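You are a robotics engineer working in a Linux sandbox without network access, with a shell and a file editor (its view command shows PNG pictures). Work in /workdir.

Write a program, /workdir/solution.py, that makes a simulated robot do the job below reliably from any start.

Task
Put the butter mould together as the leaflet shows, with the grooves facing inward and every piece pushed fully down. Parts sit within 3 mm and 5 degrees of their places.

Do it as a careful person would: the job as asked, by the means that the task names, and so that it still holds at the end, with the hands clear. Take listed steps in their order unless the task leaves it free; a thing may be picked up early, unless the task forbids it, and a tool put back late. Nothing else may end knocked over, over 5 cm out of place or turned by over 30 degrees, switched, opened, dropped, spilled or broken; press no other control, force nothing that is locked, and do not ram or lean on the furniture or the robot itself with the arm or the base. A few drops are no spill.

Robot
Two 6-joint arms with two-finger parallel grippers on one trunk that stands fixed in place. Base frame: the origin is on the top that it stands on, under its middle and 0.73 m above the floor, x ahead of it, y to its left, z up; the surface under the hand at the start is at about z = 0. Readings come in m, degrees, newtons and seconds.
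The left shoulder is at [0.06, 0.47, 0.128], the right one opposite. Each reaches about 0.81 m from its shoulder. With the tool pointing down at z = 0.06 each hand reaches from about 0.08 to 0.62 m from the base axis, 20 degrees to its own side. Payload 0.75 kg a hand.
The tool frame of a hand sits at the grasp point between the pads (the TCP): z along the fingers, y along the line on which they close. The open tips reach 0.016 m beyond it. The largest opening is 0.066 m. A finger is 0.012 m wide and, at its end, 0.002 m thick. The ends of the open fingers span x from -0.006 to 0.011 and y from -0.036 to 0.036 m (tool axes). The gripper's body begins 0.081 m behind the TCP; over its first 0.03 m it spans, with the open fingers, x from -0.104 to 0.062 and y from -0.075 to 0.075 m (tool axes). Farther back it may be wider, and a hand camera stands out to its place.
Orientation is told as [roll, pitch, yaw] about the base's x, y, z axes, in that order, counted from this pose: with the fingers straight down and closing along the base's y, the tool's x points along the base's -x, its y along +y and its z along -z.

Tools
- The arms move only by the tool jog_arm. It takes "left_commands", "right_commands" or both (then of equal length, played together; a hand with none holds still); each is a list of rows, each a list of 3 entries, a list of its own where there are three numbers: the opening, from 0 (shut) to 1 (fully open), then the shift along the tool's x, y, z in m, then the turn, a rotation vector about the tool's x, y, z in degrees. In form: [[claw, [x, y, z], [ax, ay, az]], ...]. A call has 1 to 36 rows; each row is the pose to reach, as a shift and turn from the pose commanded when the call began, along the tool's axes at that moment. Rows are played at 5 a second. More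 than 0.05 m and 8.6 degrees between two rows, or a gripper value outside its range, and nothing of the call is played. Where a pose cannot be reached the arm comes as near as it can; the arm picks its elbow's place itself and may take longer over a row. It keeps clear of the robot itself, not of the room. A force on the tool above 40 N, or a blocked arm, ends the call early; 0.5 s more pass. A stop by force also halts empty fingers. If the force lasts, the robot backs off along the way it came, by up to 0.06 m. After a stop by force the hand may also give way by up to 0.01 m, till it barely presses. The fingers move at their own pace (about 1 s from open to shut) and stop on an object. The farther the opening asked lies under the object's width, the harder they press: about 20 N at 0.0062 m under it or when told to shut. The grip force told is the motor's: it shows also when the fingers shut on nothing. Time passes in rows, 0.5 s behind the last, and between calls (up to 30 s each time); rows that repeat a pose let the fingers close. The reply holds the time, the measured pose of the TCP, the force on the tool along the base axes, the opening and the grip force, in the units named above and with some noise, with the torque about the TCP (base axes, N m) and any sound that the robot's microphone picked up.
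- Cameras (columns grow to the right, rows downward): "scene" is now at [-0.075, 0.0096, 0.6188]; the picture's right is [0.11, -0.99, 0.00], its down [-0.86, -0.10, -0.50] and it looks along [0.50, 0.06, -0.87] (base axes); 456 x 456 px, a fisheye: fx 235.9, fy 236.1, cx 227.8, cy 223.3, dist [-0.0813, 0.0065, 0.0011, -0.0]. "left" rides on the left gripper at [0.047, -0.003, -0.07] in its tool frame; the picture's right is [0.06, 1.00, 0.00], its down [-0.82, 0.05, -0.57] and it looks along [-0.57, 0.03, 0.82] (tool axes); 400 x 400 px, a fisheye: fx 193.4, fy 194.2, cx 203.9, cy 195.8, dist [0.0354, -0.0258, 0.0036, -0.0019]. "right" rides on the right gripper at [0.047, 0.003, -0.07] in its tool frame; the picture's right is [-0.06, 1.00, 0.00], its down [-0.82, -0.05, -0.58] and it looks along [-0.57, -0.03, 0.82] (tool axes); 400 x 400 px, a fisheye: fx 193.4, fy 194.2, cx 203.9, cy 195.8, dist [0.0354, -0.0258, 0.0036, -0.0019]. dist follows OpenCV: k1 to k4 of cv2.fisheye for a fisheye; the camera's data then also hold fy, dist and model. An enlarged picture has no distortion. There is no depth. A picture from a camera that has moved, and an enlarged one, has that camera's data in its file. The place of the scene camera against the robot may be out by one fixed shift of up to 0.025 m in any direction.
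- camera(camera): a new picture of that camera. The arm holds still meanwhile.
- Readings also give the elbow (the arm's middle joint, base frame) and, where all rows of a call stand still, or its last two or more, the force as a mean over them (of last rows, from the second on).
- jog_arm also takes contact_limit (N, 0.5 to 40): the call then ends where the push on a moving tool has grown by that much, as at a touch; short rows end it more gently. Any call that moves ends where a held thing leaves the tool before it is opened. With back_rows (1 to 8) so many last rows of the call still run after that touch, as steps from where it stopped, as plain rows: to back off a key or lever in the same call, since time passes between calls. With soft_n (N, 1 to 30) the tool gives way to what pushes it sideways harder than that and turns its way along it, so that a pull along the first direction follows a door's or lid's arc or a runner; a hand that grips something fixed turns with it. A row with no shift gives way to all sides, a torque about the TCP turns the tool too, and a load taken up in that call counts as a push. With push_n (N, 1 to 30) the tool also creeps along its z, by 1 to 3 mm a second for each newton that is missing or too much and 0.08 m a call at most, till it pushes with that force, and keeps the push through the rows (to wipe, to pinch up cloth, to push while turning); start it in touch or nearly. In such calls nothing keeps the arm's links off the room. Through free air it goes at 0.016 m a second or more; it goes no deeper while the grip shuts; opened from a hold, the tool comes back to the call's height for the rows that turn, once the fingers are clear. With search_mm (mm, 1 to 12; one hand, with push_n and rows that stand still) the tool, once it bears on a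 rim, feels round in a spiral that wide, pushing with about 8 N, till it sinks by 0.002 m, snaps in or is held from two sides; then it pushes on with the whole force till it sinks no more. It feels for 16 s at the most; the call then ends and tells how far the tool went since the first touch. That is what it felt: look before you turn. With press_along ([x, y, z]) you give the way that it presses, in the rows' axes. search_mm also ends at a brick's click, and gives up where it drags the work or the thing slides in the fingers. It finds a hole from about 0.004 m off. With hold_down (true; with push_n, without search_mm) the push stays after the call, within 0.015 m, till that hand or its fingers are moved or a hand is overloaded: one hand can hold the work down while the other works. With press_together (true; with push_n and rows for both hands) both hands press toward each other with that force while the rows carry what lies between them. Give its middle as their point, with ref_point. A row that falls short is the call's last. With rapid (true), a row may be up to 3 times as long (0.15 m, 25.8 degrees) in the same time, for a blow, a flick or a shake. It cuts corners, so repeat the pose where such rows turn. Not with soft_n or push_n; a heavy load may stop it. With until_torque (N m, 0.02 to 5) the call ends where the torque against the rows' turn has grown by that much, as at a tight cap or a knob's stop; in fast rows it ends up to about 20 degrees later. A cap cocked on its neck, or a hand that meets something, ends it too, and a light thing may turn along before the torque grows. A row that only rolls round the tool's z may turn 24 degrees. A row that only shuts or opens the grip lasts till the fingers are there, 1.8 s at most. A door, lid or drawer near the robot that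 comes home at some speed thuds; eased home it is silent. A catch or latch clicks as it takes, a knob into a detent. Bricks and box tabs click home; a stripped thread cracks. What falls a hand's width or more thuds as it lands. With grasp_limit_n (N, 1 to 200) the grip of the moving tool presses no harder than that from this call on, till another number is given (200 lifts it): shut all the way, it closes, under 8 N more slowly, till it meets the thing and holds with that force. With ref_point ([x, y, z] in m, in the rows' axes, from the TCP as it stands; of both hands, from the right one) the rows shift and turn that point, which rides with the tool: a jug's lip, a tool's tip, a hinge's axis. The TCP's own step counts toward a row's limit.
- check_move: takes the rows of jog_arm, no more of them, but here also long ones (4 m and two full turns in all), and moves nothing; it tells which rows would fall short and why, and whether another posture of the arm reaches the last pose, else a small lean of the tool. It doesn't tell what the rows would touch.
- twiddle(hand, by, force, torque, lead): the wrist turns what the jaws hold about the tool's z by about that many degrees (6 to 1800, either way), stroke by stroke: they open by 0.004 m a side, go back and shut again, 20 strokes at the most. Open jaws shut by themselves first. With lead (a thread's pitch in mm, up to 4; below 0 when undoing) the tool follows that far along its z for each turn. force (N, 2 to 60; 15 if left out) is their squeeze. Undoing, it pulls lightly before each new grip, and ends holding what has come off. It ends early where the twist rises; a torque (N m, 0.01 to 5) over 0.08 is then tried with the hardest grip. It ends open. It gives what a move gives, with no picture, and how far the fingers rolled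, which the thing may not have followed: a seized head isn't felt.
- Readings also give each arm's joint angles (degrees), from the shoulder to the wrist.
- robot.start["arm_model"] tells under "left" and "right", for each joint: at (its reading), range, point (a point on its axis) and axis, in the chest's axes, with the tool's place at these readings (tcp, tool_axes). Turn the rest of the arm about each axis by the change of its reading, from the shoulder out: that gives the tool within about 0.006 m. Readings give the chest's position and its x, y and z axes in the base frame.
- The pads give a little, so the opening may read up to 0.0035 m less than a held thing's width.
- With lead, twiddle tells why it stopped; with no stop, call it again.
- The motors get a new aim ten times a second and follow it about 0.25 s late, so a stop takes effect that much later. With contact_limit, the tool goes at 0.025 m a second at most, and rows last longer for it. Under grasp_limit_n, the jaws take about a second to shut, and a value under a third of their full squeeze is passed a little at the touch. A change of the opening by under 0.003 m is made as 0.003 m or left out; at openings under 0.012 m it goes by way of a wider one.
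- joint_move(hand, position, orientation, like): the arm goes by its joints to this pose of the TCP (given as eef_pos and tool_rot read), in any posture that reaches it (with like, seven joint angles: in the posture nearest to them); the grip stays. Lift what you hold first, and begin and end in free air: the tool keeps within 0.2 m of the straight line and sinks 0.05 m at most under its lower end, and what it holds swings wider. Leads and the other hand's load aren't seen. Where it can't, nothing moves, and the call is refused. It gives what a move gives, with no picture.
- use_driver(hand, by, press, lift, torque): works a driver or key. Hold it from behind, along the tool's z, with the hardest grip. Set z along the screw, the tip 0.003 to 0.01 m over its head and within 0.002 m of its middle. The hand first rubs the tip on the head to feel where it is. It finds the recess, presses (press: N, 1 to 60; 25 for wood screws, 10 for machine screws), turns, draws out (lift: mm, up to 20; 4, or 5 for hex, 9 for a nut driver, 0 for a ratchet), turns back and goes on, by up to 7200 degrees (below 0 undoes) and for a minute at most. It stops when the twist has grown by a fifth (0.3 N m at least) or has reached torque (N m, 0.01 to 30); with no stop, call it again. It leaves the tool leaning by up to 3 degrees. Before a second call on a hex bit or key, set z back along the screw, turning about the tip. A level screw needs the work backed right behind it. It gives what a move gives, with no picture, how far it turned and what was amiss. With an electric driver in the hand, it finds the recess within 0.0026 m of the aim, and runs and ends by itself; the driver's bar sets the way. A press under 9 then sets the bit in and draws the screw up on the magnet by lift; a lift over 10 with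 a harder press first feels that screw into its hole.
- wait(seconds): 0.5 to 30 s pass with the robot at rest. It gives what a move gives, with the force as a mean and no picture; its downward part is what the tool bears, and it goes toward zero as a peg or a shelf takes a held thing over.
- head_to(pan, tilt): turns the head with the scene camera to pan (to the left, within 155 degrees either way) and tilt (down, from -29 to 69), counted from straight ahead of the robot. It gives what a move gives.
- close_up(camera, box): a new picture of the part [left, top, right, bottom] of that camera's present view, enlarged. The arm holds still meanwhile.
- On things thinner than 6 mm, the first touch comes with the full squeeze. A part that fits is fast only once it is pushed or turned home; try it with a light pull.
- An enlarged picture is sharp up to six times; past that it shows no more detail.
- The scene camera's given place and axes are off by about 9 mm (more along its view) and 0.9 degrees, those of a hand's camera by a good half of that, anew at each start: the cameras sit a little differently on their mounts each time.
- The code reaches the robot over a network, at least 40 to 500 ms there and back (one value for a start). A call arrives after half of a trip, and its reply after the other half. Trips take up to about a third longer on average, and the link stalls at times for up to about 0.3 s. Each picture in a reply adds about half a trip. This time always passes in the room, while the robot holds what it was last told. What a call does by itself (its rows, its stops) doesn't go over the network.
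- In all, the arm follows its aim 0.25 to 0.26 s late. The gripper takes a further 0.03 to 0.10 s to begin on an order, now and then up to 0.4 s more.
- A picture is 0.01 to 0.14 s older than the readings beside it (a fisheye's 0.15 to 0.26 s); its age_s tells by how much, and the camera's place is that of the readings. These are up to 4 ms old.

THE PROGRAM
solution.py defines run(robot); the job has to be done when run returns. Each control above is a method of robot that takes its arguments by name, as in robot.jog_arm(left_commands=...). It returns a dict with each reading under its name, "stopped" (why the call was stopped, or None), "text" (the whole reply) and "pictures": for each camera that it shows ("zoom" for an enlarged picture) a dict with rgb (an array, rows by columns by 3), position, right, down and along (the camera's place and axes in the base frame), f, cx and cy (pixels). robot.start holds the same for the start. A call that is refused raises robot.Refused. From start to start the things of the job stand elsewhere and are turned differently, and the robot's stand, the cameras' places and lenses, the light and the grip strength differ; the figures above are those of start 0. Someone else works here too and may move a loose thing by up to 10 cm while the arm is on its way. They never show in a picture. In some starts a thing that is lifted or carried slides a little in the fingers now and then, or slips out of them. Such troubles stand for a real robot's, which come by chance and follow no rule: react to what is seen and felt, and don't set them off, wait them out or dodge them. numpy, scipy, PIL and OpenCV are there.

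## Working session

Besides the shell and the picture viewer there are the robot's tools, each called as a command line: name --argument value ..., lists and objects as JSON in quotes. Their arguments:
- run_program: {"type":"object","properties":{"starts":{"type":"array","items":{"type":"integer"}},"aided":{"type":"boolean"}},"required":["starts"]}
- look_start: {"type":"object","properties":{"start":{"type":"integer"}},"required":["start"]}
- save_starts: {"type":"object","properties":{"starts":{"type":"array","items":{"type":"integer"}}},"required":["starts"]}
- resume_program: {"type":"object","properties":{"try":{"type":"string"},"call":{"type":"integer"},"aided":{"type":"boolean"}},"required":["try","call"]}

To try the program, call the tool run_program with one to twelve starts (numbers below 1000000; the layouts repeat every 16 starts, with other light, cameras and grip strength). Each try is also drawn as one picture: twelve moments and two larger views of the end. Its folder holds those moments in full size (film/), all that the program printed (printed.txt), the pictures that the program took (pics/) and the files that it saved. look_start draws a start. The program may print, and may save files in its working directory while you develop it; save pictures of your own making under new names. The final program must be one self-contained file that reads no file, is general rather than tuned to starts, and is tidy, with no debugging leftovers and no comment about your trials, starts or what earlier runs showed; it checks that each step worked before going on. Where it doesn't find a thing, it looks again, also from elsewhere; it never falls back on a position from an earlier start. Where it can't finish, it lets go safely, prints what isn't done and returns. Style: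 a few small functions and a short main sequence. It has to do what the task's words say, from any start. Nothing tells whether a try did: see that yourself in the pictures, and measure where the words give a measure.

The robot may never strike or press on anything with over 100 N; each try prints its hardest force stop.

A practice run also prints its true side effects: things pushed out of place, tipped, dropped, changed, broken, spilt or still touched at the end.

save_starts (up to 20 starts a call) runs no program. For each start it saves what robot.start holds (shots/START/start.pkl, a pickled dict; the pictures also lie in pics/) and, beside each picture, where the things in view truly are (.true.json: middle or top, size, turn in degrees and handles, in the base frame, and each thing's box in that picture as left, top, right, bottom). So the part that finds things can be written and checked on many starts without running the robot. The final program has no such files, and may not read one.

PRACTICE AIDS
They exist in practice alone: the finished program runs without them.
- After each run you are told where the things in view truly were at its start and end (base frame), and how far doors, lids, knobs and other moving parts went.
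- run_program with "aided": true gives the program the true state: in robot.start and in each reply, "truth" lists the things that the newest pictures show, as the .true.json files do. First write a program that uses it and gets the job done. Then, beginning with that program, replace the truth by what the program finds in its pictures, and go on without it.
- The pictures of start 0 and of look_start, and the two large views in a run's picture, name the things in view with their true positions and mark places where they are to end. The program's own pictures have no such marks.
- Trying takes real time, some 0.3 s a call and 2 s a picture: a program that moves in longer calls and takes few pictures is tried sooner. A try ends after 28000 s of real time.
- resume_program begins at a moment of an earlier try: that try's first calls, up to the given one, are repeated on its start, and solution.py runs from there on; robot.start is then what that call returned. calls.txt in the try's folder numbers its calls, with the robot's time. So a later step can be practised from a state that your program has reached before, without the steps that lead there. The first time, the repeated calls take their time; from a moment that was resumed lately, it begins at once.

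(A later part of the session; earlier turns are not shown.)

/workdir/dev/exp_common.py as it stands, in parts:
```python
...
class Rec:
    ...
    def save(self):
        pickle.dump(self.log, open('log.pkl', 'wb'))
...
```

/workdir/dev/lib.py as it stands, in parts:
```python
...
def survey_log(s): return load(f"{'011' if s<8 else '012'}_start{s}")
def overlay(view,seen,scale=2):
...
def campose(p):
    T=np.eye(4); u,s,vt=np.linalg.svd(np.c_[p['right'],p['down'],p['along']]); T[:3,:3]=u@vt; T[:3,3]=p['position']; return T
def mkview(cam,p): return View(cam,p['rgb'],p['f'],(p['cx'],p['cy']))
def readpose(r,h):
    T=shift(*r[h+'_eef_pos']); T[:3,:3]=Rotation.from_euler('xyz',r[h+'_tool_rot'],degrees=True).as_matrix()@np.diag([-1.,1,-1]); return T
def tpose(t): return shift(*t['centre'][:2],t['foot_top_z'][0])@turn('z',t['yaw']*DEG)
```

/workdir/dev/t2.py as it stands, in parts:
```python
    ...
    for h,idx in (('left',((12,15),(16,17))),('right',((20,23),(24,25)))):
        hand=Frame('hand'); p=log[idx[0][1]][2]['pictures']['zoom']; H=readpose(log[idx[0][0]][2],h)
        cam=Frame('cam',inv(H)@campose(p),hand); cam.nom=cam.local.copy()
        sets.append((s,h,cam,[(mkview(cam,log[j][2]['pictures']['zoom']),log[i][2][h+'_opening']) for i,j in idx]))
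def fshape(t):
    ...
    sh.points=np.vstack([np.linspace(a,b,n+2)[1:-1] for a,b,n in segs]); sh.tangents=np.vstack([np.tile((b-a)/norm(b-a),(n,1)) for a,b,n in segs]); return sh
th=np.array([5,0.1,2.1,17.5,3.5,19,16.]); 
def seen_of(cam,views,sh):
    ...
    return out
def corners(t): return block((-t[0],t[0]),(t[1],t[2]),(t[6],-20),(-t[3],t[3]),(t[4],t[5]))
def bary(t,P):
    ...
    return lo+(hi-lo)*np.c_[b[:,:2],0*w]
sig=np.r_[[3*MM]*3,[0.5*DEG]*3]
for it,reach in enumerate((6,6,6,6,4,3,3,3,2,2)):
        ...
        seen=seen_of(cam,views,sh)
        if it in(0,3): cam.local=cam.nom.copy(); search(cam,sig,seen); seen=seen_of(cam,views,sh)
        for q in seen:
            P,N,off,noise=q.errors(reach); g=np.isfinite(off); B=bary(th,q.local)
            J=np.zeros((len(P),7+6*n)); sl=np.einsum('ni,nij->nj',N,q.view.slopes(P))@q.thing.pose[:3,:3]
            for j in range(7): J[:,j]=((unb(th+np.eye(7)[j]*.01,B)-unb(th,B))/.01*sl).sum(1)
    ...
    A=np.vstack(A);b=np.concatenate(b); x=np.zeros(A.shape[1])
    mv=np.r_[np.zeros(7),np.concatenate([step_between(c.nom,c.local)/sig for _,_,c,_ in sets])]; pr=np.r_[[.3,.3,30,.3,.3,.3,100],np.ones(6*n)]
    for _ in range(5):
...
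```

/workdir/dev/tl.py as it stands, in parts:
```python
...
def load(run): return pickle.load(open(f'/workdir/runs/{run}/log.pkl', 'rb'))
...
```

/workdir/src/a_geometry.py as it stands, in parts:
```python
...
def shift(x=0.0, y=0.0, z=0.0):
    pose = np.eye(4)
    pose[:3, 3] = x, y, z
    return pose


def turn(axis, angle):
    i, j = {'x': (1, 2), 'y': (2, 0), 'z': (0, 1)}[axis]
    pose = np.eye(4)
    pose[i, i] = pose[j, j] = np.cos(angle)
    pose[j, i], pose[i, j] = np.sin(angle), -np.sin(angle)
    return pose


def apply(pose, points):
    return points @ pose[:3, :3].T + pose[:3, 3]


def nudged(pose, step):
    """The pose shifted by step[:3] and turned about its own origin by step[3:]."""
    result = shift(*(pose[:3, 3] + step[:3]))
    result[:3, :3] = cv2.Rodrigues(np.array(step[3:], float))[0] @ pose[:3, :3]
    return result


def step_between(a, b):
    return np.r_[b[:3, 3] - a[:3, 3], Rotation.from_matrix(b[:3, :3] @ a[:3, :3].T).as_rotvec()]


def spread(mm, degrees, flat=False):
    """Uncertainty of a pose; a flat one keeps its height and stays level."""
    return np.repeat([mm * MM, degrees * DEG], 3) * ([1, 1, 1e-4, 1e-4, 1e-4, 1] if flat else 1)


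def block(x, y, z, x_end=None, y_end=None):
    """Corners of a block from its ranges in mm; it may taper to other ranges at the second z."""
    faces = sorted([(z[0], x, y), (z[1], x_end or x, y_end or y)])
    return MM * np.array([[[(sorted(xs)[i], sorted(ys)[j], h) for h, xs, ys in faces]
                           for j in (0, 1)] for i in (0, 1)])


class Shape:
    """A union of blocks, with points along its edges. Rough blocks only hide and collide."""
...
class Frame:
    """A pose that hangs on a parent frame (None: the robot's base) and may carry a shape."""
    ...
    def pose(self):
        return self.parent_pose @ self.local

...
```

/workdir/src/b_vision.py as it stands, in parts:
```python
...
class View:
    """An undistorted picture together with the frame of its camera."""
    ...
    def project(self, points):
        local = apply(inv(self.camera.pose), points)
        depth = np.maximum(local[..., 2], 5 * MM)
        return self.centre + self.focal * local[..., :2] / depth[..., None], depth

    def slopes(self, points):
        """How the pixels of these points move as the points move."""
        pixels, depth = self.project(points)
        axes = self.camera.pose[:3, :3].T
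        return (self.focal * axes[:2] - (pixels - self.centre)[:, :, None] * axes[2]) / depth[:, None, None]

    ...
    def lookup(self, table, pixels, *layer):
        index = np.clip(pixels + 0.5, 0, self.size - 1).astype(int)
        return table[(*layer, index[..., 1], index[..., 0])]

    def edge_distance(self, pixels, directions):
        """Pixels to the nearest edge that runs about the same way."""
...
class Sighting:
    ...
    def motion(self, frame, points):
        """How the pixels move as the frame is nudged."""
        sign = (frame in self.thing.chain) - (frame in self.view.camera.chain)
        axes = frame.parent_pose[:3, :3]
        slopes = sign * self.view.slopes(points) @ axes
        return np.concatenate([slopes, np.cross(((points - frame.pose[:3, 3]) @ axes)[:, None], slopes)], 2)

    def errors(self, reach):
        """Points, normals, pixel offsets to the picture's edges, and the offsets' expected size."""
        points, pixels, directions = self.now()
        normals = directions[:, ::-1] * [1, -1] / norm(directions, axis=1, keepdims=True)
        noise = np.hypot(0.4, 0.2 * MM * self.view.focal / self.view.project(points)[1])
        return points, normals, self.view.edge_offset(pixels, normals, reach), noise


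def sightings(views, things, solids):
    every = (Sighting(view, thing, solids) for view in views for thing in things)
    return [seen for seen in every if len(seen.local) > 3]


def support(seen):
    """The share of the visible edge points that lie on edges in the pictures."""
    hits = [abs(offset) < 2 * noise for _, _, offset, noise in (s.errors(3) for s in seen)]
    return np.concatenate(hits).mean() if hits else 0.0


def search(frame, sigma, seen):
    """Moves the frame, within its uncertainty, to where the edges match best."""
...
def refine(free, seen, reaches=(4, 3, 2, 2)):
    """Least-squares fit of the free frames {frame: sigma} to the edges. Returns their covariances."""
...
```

View /tmp/a.png

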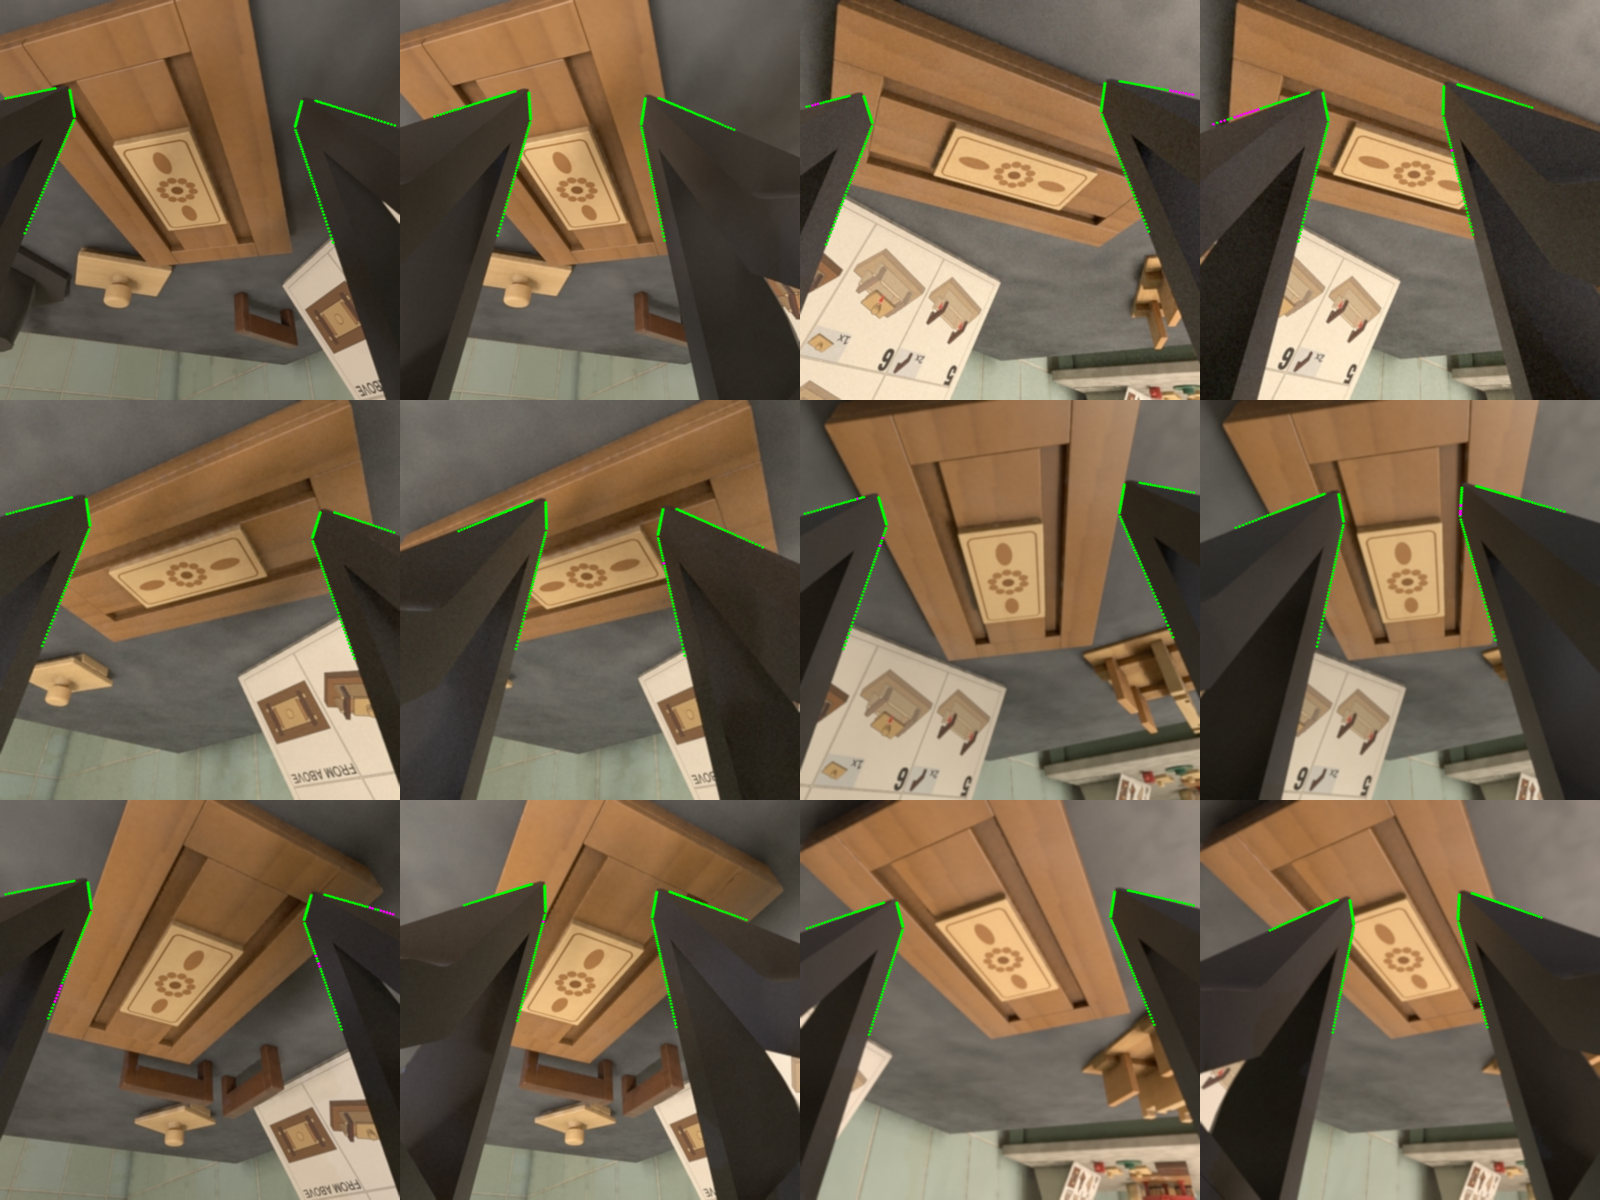

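```bash
cd /workdir/dev; python - <<'E'
s=open('t2.py').read()
s=s.replace("block((-t[0],t[0]),(t[1],t[2]),(t[6],-20),(-t[3],t[3]),(t[4],t[5]))","block((2.4-t[0],2.4+t[0]),(t[1],t[2]),(t[6],-20),(2.4-t[3],2.4+t[3]),(t[4],t[5]))")
s=s.replace("mv=np.r_[np.zeros(7),","mv=np.r_[(th-th0)*np.array([.3,.3,300,.3,.3,10,100]),").replace("pr=np.r_[[.3,.3,30,.3,.3,.3,100]","pr=np.r_[[.3,.3,300,.3,.3,10,100]").replace("[5,0.1,2.1,17.5,3.5,19,16.]);","[4.6,0.05,2.1,17,3.4,17,16.]);th0=th.copy();")
s=s.replace("sig=np.r_[[3*MM]*3,[0.5*DEG]*3]","sig=np.r_[[3*MM]*3,[0.3*DEG]*3]").replace("if it in(0,3)","if it in(0,2)")
open('t2.py','w').write(s)
E
python t2.py
```

```text
[ 4.6    0.065  2.115 16.505  3.295 16.849 15.986] 0.6187919341027737
[ 4.686  0.146  2.131 15.8    3.087 16.498 16.008] 0.2771178036928177
[ 4.895  0.271  2.152 14.78   2.765 15.828 16.046] 0.673341728746891
[ 5.135  0.364  2.179 14.025  2.5   14.866 16.087] 0.4323824532330036
[ 5.176  0.359  2.171 13.903  2.445 14.866 16.081] 0.34428152441978455
[ 5.199  0.35   2.155 13.743  2.39  15.151 16.071] 0.30623333901166916
[ 5.199  0.347  2.156 13.739  2.389 15.157 16.072] 0.2977341264486313
[ 5.199  0.348  2.156 13.739  2.389 15.155 16.072] 0.2995378375053406
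[ 5.225  0.319  2.131 13.465  2.305 15.701 16.052] 0.2964382469654083
[ 5.224  0.289  2.129 13.418  2.307 15.785 16.048] 0.2772962898015976
[[ 1.   3.7  2.2 -0.3 -0.   0.3]
 [ 0.5 -6.2 -1.  -0.   0.   0.4]
 [ 0.2  5.4  0.  -0.1 -0.2 -0.4]
 [-3.7  1.3  8.6 -0.4 -0.1  0.6]
 [ 0.6  3.4  0.  -0.4  0.   0.3]
 [-1.7  2.5  0.9 -0.  -0.3 -0.1]
 [ 1.6 -2.1  2.3  0.   0.1 -0.2]
 [-3.5 -0.7  2.7  0.1 -0.2 -0.3]
 [ 0.3 -1.  -3.7 -0.1 -0.3 -0.1]
 [ 3.5 -1.3 -6.7  0.3 -0.1 -0.1]
 [ 4.3 -0.2 -2.7  0.  -0.3 -0.1]
 [-2.5  5.6  1.8 -0.2 -0.2 -0.3]]
[ 0.049  0.786  0.001 -0.082 -0.142 -0.009] [3.203 2.87  4.814 0.197 0.159 0.277]
```

```bash
cd /workdir/dev; cat > t3.py <<'E'
from lib import *
sets=[]
for s in range(16):
    log=survey_log(s)
    for h,idx in (('left',((12,15),(16,17))),('right',((20,23),(24,25)))):
        hand=Frame('hand'); p=log[idx[0][1]][2]['pictures']['zoom']; H=readpose(log[idx[0][0]][2],h)
        cam=Frame('cam',inv(H)@campose(p),hand); cam.nom=cam.local.copy()
        sets.append((s,h,cam,[(mkview(cam,log[j][2]['pictures']['zoom']),log[i][2][h+'_opening']) for i,j in idx]))
th=np.array([[-14.3,3.4,-20],[-2.4,0,16],[7.2,0,16],[7.2,2.1,16],[19,18,-20]],float); th0=th.copy()
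W=np.vstack([np.outer(1-u,np.eye(5)[a])+np.outer(u,np.eye(5)[b]) for a,b,u in ((0,1,np.linspace(0,.97,36)),(1,2,np.linspace(.1,.9,12)),(3,4,np.linspace(.03,1,36)))])
Tn=np.vstack([np.tile(np.eye(5)[b]-np.eye(5)[a],(n,1)) for a,b,n in ((0,1,36),(1,2,12),(3,4,36))])
class Sh: pass
def fshape(t):
    sh=Sh(); sh.points=W@t*MM; d=Tn@t; sh.tangents=d/norm(d,axis=1,keepdims=True); return sh
def seen_of(cam,views,sh):
    out=[]
    for v,o in views:
        fs=[Frame('f',np.diag([1.,a,1,1])@shift(0,o/2,0),cam.parent,sh) for a in (1,-1)]
        out+=sightings([v],fs,[])
    return out
sig=np.r_[[3*MM]*3,[0.3*DEG]*3]; pp=np.array([[.1,.1,100],[.3,.3,100],[.3,.3,1],[.3,3,3],[.1,.1,100]]).ravel()
for it,reach in enumerate((6,6,6,4,3,3,3,3,2,2,2,2)):
    sh=fshape(th); A=[];b=[];n=len(sets)
    for k,(s,h,cam,views) in enumerate(sets):
        seen=seen_of(cam,views,sh)
        if it in(0,3): cam.local=cam.nom.copy(); search(cam,sig*1.3,seen); refine({cam:sig*2},seen); seen=seen_of(cam,views,sh)
        for q in seen:
            P,N,off,noise=q.errors(reach); g=np.isfinite(off); w=W[norm(q.local[:,None]-sh.points,axis=2).argmin(1)]
            J=np.zeros((len(P),15+6*n)); sl=np.einsum('ni,nij->nj',N,q.view.slopes(P))@q.thing.pose[:3,:3]
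            J[:,:15]=(w[:,:,None]*sl[:,None]).reshape(-1,15)*MM
            J[:,15+6*k:21+6*k]=np.einsum('ni,nij->nj',N,q.motion(cam,P))*sig
            A.append(J[g]);b.append(off[g])
    A=np.vstack(A);b=np.concatenate(b); x=np.zeros(A.shape[1])
    mv=np.r_[(th-th0).ravel()*pp,np.concatenate([step_between(c.nom,c.local)/sig for _,_,c,_ in sets])]; pr=np.r_[pp,np.ones(6*n)]
    for _ in range(5):
        w=.3/(1+((b-A@x)/(.3*reach))**2); x=np.linalg.solve((A.T*w)@A+np.diag(pr),(A.T*w)@b-mv)
    th+=x[:15].reshape(5,3)
    for k,(s,h,cam,views) in enumerate(sets): cam.local=nudged(cam.local,x[15+6*k:21+6*k]*sig)
    print(th.ravel().round(2),np.median(abs(b)))
D=np.array([step_between(c.nom,c.local)/np.repeat([MM,DEG],3) for _,_,c,_ in sets]); print(D.mean(0),D.std(0))
print([round(support(seen_of(c,v,fshape(th))),2) for _,_,c,v in sets])
# single picture fits
for k in (0,1):
  E=[]
  for s,h,cam,views in sets:
    ref=cam.local.copy(); cam.local=cam.nom.copy(); seen=seen_of(cam,views[k:k+1],fshape(th)); search(cam,sig*1.3,seen); refine({cam:sig*1.3},seen)
    E.append(apply(cam.local@inv(ref),np.array([0,0,.015]))*1000-[0,0,15]); cam.local=ref
  print(np.std(E,0),abs(np.array(E)).max(0))
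E
python t3.py
```

```text
[-14.58   3.56 -20.    -1.62  -0.06  15.97   7.2   -0.02  15.91   7.66   1.95  15.95  16.17  26.92 -20.  ] 0.2111464887857437
[-14.55   3.57 -20.    -1.58  -0.06  15.98   7.2   -0.03  15.92   8.07   1.54  15.63  13.6   30.96 -19.99] 0.20455047488212585
[-14.58   3.56 -20.    -1.61  -0.06  15.99   7.2   -0.02  16.     8.55   1.3   15.36  13.82  22.31 -20.  ] 0.19847507774829865
[-14.55   3.54 -20.    -1.64  -0.06  15.98   7.2    0.    16.     8.24   1.91  15.9   15.6   17.18 -20.  ] 0.14386604726314545
[-14.54   3.54 -20.    -1.64  -0.05  15.98   7.2    0.    16.     8.26   1.86  15.92  15.38  17.78 -20.  ] 0.12794221937656403
[-14.54   3.54 -20.    -1.65  -0.05  15.98   7.2    0.    15.99   8.26   1.86  15.91  15.38  17.78 -20.  ] 0.1227678693830967
[-14.54   3.54 -20.    -1.65  -0.05  15.98   7.2    0.    15.99   8.25   1.86  15.92  15.38  17.78 -20.  ] 0.12193432077765465
[-14.54   3.54 -20.    -1.65  -0.05  15.98   7.2    0.    15.99   8.26   1.86  15.91  15.38  17.78 -20.  ] 0.12168348580598831
[-14.52   3.53 -20.    -1.65  -0.05  15.98   7.2    0.    15.98   8.24   1.88  15.92  15.38  17.76 -20.  ] 0.12119828164577484
[-14.52   3.53 -20.    -1.65  -0.05  15.98   7.2    0.    15.98   8.25   1.87  15.92  15.38  17.77 -20.  ] 0.12274963036179543
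[-14.52   3.53 -20.    -1.65  -0.05  15.98   7.2    0.    15.98   8.25   1.87  15.92  15.38  17.77 -20.  ] 0.12293161451816559
[-14.53   3.53 -20.    -1.65  -0.05  15.98   7.2    0.    15.98   8.25   1.87  15.92  15.38  17.77 -20.  ] 0.12332091853022575
[-0.044  0.745  0.774 -0.108  0.005 -0.013] [3.259 2.923 4.808 0.272 0.18  0.3  ]
[np.float64(0.99), np.float64(0.98), np.float64(0.98), np.float64(1.0), np.float64(1.0), np.float64(0.99), np.float64(0.99), np.float64(0.98), np.float64(0.97), np.float64(1.0), np.float64(0.97), np.float64(1.0), np.float64(0.93), np.float64(1.0), np.float64(0.99), np.float64(1.0), np.float64(0.99), np.float64(1.0), np.float64(1.0), np.float64(1.0), np.float64(0.99), np.float64(0.98), np.float64(0.99), np.float64(0.99), np.float64(0.96), np.float64(0.99), np.float64(1.0), np.float64(0.94), np.float64(1.0), np.float64(0.99), np.float64(0.98), np.float64(1.0)]
[1.199 0.06  3.488] [ 6.895  0.301 20.035]
[0.108 0.02  0.225] [0.248 0.061 0.572]
```

```bash
cd /workdir/src; cat >> b_vision.py <<'E'


# ---------------------------------------------------------------- finding things on the table

def mosaic(camera, pictures, focal=620.0):
    """Joins enlarged pictures of one camera into one view, evening out their exposure."""
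    scales = [focal / p['f'] for p in pictures]
    starts = np.array([[-p['cx'] * k, -p['cy'] * k] for p, k in zip(pictures, scales)])
    ends = starts + [[(len(p['rgb']) - 1) * k] for p, k in zip(pictures, scales)]
    origin = starts.min(0)
    size = tuple(int(n) for n in ends.max(0) - origin)
    canvas = np.full((size[1], size[0], 3), np.nan, np.float32)
    for picture, k, start in zip(pictures, scales, starts - origin):
        tile = cv2.warpAffine(np.float32(picture['rgb']), np.c_[k * np.eye(2), start], size,
                              borderValue=[np.nan] * 3)
        gains = (canvas / (tile + 1e-3))[np.isfinite(canvas + tile).all(2)]
        canvas = np.where(np.isnan(canvas), tile * (np.median(gains, 0) if len(gains) else 1), canvas)
    return View(camera, np.where(np.isnan(canvas), np.nanmedian(canvas, (0, 1)), canvas), focal, -origin)


def colour_masks(view):
    """Where the view shows wood and where paper, judged against the grey of the table."""
    tone = np.log(cv2.GaussianBlur(view.image, (0, 0), 1) + 8)
    tone -= np.median(view.lookup(tone, view.project(table_grid(20 * MM))[0]), 0)
    warmth = tone[..., 0] - tone[..., 2]
    return warmth > 0.2, (tone[..., 2] > 0.45) & (warmth < 0.3)


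def table_grid(step):
    return np.array([(x, y, 0) for x in np.arange(-0.08, 0.7, step) for y in np.arange(-0.58, 0.58, step)])


def candidates(view, points, tangents, mask, spots, count=6):
    """Turns and places of a set of edge points that lie within the mask and on edges, best first."""
    mask = cv2.dilate(np.uint8(mask), np.ones((7, 7)))
    spots = spots[view.lookup(mask, view.project(spots + points.mean(0) * [0, 0, 1])[0]) > 0]
    few, some = (np.linspace(0, len(points) - 1, n).astype(int) for n in (16, 120))
    found = []
    for yaw in np.arange(0, 360, 5) * DEG:
        turned, along = (apply(turn('z', yaw), a) for a in (points, tangents))
        near = spots[view.lookup(mask, view.project(spots[:, None] + turned[few])[0]).mean(1) > 0.8]
        pixels = view.project(near[:, None] + turned[some])[0]
        directions = view.project(near[:, None] + turned[some] + along[some] * MM)[0] - pixels
        cost = np.minimum(view.edge_distance(pixels, directions), 6).mean(1) - 6 * view.lookup(mask, pixels).mean(1)
        found += [(cost[i], yaw, near[i]) for i in np.argsort(cost)[:count]]
    kept = []
    for _, yaw, spot in sorted(found, key=lambda f: f[0]):
        if len(kept) < count and all(norm(spot - s) > 12 * MM or np.cos(yaw - y) < 0.97 for y, s in kept):
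            kept.append((yaw, spot))
    return [shift(*spot) @ turn('z', yaw) for yaw, spot in kept]
E
cd ../dev; cat > t4.py <<'E'
from lib import *
SH={'mould base':BASE,'long mould board':LONG_BOARD,'end board':END_BOARD,'mould yoke':YOKE,'butter presser':PRESSER,'draining rack':RACK}
def true_things(tr):
    return [Frame(t['name'],tpose(t)@turn('z',np.pi/2*(t['name']=='mould yoke')),shape=SH[t['name']]) for t in tr if t['name'] in SH]
def smosaic(log):
    ps=[log[j][2]['pictures']['zoom'] for j in (9,6,5,7,8,10)]
    cam=Frame('scene',campose(ps[0])); return mosaic(cam,ps)
if __name__=='__main__':
  ims=[]
  for s in range(16):
    log=survey_log(s); v=smosaic(log); cam=v.camera; C=cam.local.copy(); th=true_things(log[4][2]['truth'])
    search(cam,spread(12,0.8),sightings([v],th,th)); search(cam,spread(4,0.3),sightings([v],th,th))
    seen=sightings([v],th,th); refine({cam:spread(15,1),**{t:spread(.3,.3,True) for t in th}},seen)
    d=step_between(C,cam.local); print(s,v.size,d[:3]*1000,d[3:]/DEG,[ '%s %.2f'%(q.thing.name.split()[-1],support([q])) for q in seen])
    w,p=colour_masks(v); im=overlay(v,seen,1); 
    if s%3==0: 
        m=im.copy(); m[w]=m[w]//2+np.uint8([127,0,0]); m[p]=m[p]//2+np.uint8([0,0,127]); ims.append(cv2.resize(m,(1000,620),interpolation=cv2.INTER_AREA))
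  Image.fromarray(np.vstack([np.hstack(ims[i:i+2]) for i in (0,2,4)])).save('/tmp/a.png')
E
python t4.py
```

```text
0 [1575  954] [-10.505 -10.074   2.797] [ 0.507  0.437 -0.288] ['base 0.92', 'board 0.95', 'board 0.94', 'yoke 0.75', 'board 0.92', 'board 0.93', 'yoke 0.82', 'presser 0.96', 'rack 0.78']
1 [1569  950] [23.985 11.62  -8.878] [ 0.437 -0.374  0.99 ] ['base 0.86', 'board 0.92', 'board 0.90', 'yoke 0.87', 'board 0.88', 'board 0.95', 'yoke 0.85', 'presser 0.92', 'rack 0.78']
2 [1569  950] [-8.652  4.952 -9.271] [-0.652  0.307 -0.131] ['base 0.77', 'board 0.91', 'board 0.92', 'yoke 0.82', 'board 0.92', 'board 0.95', 'yoke 0.73', 'presser 0.84', 'rack 0.79']
3 [1575  954] [ 14.897 -10.418   1.874] [-0.049 -0.184 -0.397] ['base 0.87', 'board 0.92', 'board 0.92', 'yoke 0.88', 'board 0.86', 'board 0.96', 'yoke 0.61', 'presser 0.95', 'rack 0.70']
4 [1574  956] [ 9.207 -5.632 20.441] [ 0.713  0.49  -0.161] ['base 0.87', 'board 0.94', 'board 0.74', 'yoke 0.84', 'board 0.94', 'board 0.74', 'yoke 0.68', 'presser 0.95', 'rack 0.86']
5 [1575  952] [ 7.538 16.56   3.124] [0.092 0.219 0.539] ['base 0.84', 'board 0.92', 'board 0.93', 'yoke 0.91', 'board 0.90', 'board 0.96', 'yoke 0.76', 'presser 0.94', 'rack 0.67']
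6 [1575  953] [ 1.118 -8.026 -0.245] [-0.036  0.822  0.546] ['base 0.88', 'board 0.93', 'board 0.91', 'yoke 0.72', 'board 0.91', 'board 0.89', 'yoke 0.81', 'presser 0.87', 'rack 0.73']
7 [1574  956] [ -1.039 -12.974 -16.957] [0.31  0.302 0.078] ['base 0.92', 'board 0.94', 'board 0.91', 'yoke 0.69', 'board 0.89', 'board 0.97', 'yoke 0.73', 'presser 0.93', 'rack 0.64']
8 [1569  950] [ 0.702 15.306  4.846] [ 0.012 -1.371  0.571] ['base 0.88', 'board 0.89', 'board 0.91', 'yoke 0.72', 'board 0.90', 'board 0.94', 'yoke 0.75', 'presser 0.83', 'rack 0.72']
9 [1569  951] [10.462  7.11  -3.074] [ 0.732 -0.184 -0.536] ['base 0.91', 'board 0.95', 'board 0.93', 'yoke 0.92', 'board 0.92', 'board 0.96', 'yoke 0.83', 'presser 0.85', 'rack 0.77']
10 [1569  950] [ 6.477 -3.563  8.428] [-0.516  0.42   0.314] ['base 0.88', 'board 0.97', 'board 0.93', 'yoke 0.76', 'board 0.89', 'board 0.97', 'yoke 0.69', 'presser 0.91', 'rack 0.71']
11 [1575  954] [ -3.883 -11.522  10.264] [ 0.203  0.038 -0.599] ['base 0.73', 'board 0.92', 'board 0.86', 'yoke 0.71', 'board 0.92', 'board 0.95', 'yoke 0.88', 'presser 0.88', 'rack 0.82']
12 [1575  952] [ 6.683  0.983 -2.991] [-1.269 -0.154 -0.14 ] ['base 0.77', 'board 0.89', 'board 0.94', 'yoke 0.86', 'board 0.93', 'board 0.97', 'yoke 0.73', 'presser 0.95', 'rack 0.71']
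13 [1569  949] [ 6.423 12.02   7.172] [ 0.117 -0.376  0.719] ['base 0.91', 'board 0.92', 'board 0.95', 'yoke 0.78', 'board 0.92', 'board 0.95', 'yoke 0.72', 'presser 0.76', 'rack 0.69']
14 [1575  952] [ 9.547 10.512 16.333] [0.939 0.249 0.291] ['base 0.87', 'board 0.91', 'board 0.78', 'yoke 0.75', 'board 0.85', 'board 0.86', 'yoke 0.91', 'presser 0.77', 'rack 0.68']
15 [1574  956] [-3.733  4.727 -2.239] [-0.154 -0.231 -0.417] ['base 0.66', 'board 0.89', 'board 0.85', 'yoke 0.62', 'board 0.85', 'board 0.92', 'yoke 0.70', 'presser 1.00', 'rack 0.75']
```

View /tmp/a.png

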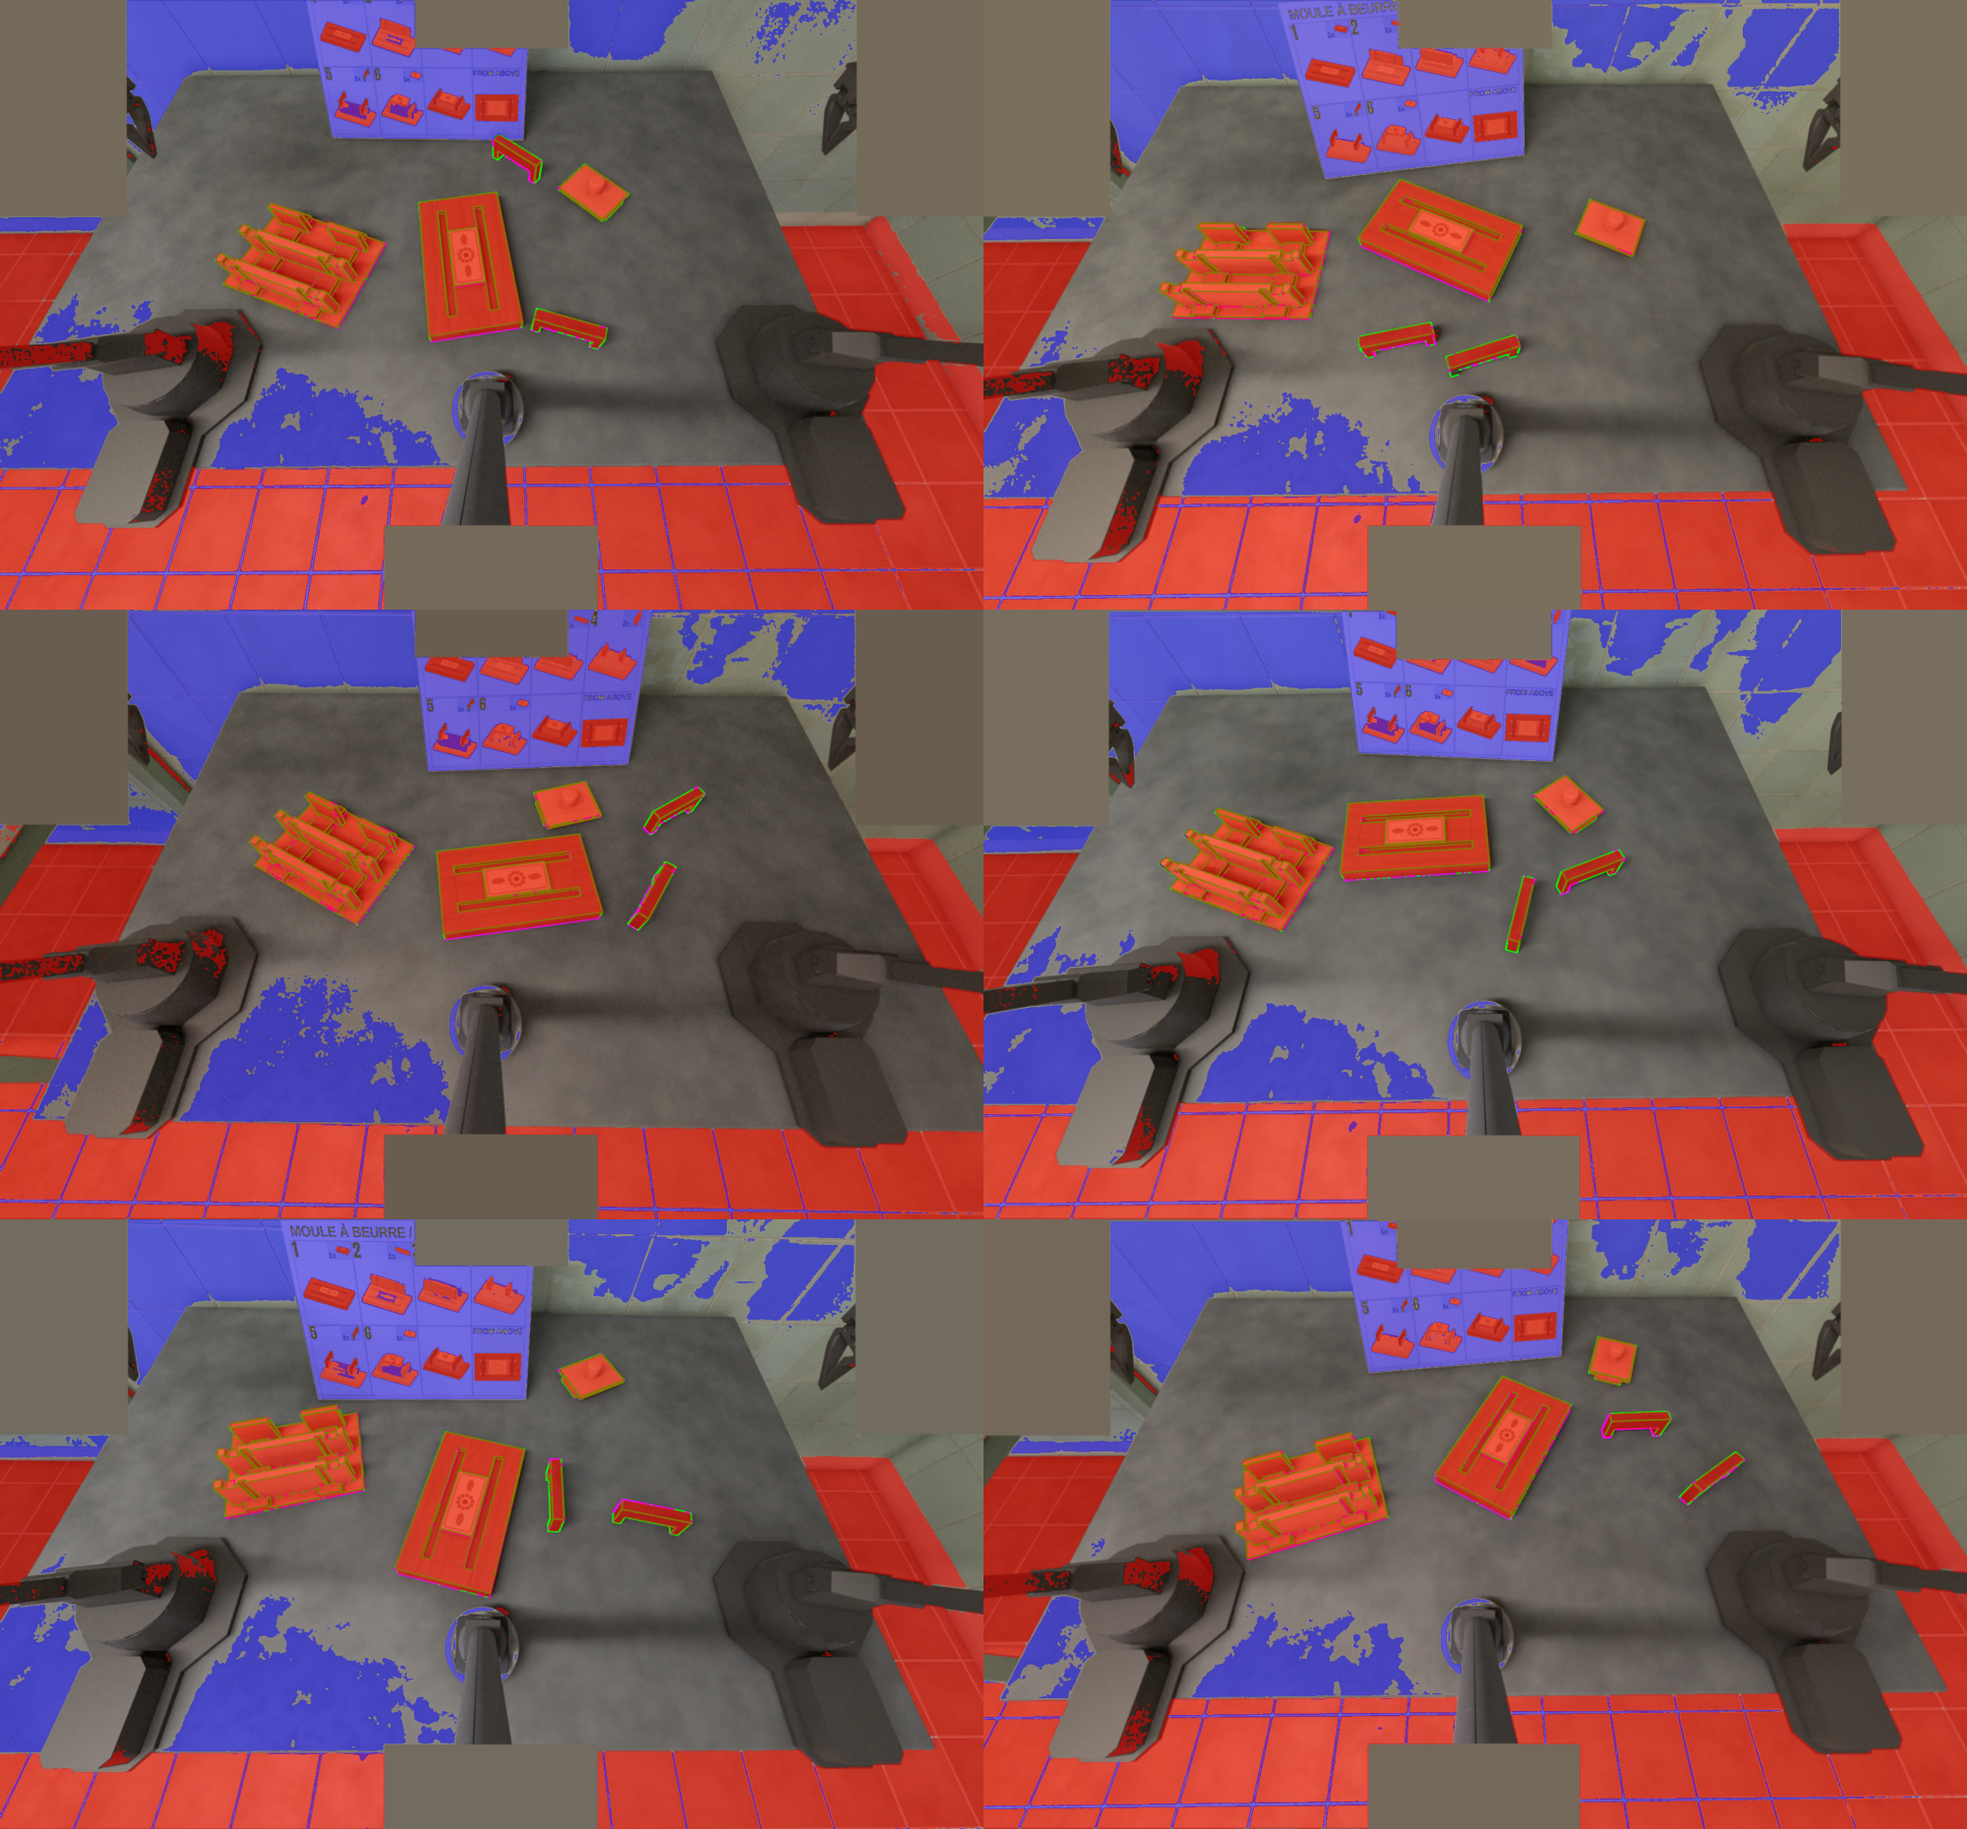

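```bash
cd /workdir/src; cat > c_arm.py <<'E'


# ---------------------------------------------------------------- the arms

UPPER_ARM, FOREARM, WRIST, KINK = np.hypot(0.3, 0.06), 0.3, 0.2, np.arctan2(0.06, 0.3)
LIMITS = DEG * np.array([(-165, 165), (-85, 78), (8, 160), (-165, 165), (-100, 121), (-168, 168)])
FINGERS_DOWN = np.diag([-1.0, 1, -1, 1])
FULL_OPENING = 66 * MM
FINGERTIP = np.array([2.8, 0, 16]) * MM
FINGER = Shape([], rough=[block((-2, 8), (0, 2.3), (16, -45), (-25, 30), (5.5, 29)),
                          block((-25, 30), (5.5, 31), (-45, -78))], spacing=1.5 * MM)
PALM = Shape([], rough=[block((-28, 30), (-80, 80), (-78, -104)), block((30, 62), (-18, 18), (-72, -100)),
                        block((-110, -30), (-27, 27), (-92, -150)), block((-32, 32), (-36, 36), (-104, -200))])
LINKS = (Shape([], rough=[block((-70, 35), (-35, 35), (0, 335))]),
         Shape([], rough=[block((-35, 35), (-38, 38), (-30, 335))]))


def finger_marks():
    """The finger with the three edges that outline it for its own hand's camera."""
    shape = Shape([], rough=[block((0, 1), (1, 2), (0, 1))])
    lines = MM * np.array([[(-14.5, 3.5, -20), (-1.65, 0, 16)], [(-1.65, 0, 16), (7.2, 0, 16)],
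                           [(8.25, 1.9, 16), (15.4, 17.8, -20)]])
    shape.points = np.vstack([np.linspace(a, b, 30)[1:-1] for a, b in lines])
    shape.tangents = np.repeat([(b - a) / norm(b - a) for a, b in lines], 28, 0)
    return shape


def link_poses(shoulder, q):
    upper = shift(*shoulder) @ turn('z', q[0]) @ turn('y', q[1])
    fore = upper @ shift(z=UPPER_ARM) @ turn('y', q[2])
    wrist = fore @ shift(z=FOREARM) @ turn('z', q[3]) @ turn('y', q[4]) @ turn('z', q[5])
    return upper, fore, wrist @ shift(z=WRIST)


def joints_for(shoulder, pose):
    """Joint angles for a tool pose; the elbow straightens where the pose is out of reach."""
    x, y, z = pose[:3, 3] - WRIST * pose[:3, 2] - shoulder
    waist = np.arctan2(y, x)
    elbow = np.arccos(np.clip((x * x + y * y + z * z - UPPER_ARM ** 2 - FOREARM ** 2)
                              / (2 * UPPER_ARM * FOREARM), -1, 1))
    lean = (np.arctan2(np.hypot(x, y), z)
            - np.arctan2(FOREARM * np.sin(elbow), UPPER_ARM + FOREARM * np.cos(elbow)))
    rest = (turn('z', waist) @ turn('y', lean + elbow)).T @ pose
    side = 1 if abs(np.arctan2(rest[1, 2], rest[0, 2])) < 120 * DEG else -1
    return np.array([waist, lean, elbow, np.arctan2(side * rest[1, 2], side * rest[0, 2]),
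                     side * np.arccos(np.clip(rest[2, 2], -1, 1)), np.arctan2(side * rest[2, 1], -side * rest[2, 0])])
E
cd ../dev; cat > t5.py <<'E'
from lib import *
import glob,os
rows=[]
for d in sorted(glob.glob('/workdir/runs/*/log.pkl')):
    log=pickle.load(open(d,'rb')); last={}
    for h in('left','right'): last[h]=readpose(log[0][2],h)
    for i,(n,kw,r,t) in enumerate(log[:-1]):
        if n=='joint_move':
            h=kw['hand']; sh=np.array([.06,.47 if h=='left' else -.47,.128])
            T=shift(*kw['position']); T[:3,:3]=Rotation.from_euler('xyz',kw['orientation'],degrees=True).as_matrix()@np.diag([-1.,1,-1])
            r2=log[i+1][2] if log[i+1][0] in('wait','head_to') else None
            qa=joints_for(sh,T); q0=joints_for(sh,last[h]); q1=joints_for(sh,readpose(r,h))
            if r2: rows.append((qa,q0,q1,joints_for(sh,readpose(r2,h)),d))
        if 'left_eef_pos' in r:
            for h in('left','right'): last[h]=readpose(r,h)
seenq=set(); R=[]
for r in rows:
    k=(r[4],tuple((r[0]/DEG/3).round()))
    if k not in seenq and abs(r[0][4])>.2: seenq.add(k); R.append(r)
qa,q0,q1,q2=(np.array([r[i] for r in R]) for i in range(4)); print(len(R))
e=(q2-qa)/DEG; sg=np.clip((qa-q0)/(3*DEG),-1,1)
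print('settle after return',((q2-q1)/DEG).std(0))
tz=np.array([(turn('z',-q[0])@link_poses(np.zeros(3),q)[2])[:3,2] for q in qa])
for j in range(6):
    A=np.c_[sg[:,j],np.ones(len(e))]
    if j in(1,2,4): A=np.c_[A,np.sin(qa[:,1]),np.sin(qa[:,1]+qa[:,2]),tz[:,0]]
    if j==3: A=np.c_[A,tz[:,1]]
    c=np.linalg.lstsq(A,e[:,j],rcond=None)[0]; print(j,c,'res',(e[:,j]-A@c).std().round(2),'raw',e[:,j].mean().round(2),e[:,j].std().round(2))
E
python t5.py
```

```text
77
settle after return [0.048 0.071 0.107 0.085 0.083 0.119]
0 [-0.246  0.005] res 0.12 raw 0.05 0.27
1 [-0.401  1.412  0.636 -0.889  0.042] res 0.15 raw 0.51 0.32
2 [-0.442 -0.371  0.092  0.922  0.038] res 0.12 raw 0.47 0.46
3 [-0.108 -0.    -0.798] res 0.1 raw 0.02 0.18
4 [-0.106 -0.123 -0.055  0.136  0.502] res 0.13 raw 0.11 0.2
5 [-0.238 -0.03 ] res 0.19 raw 0.01 0.3
```

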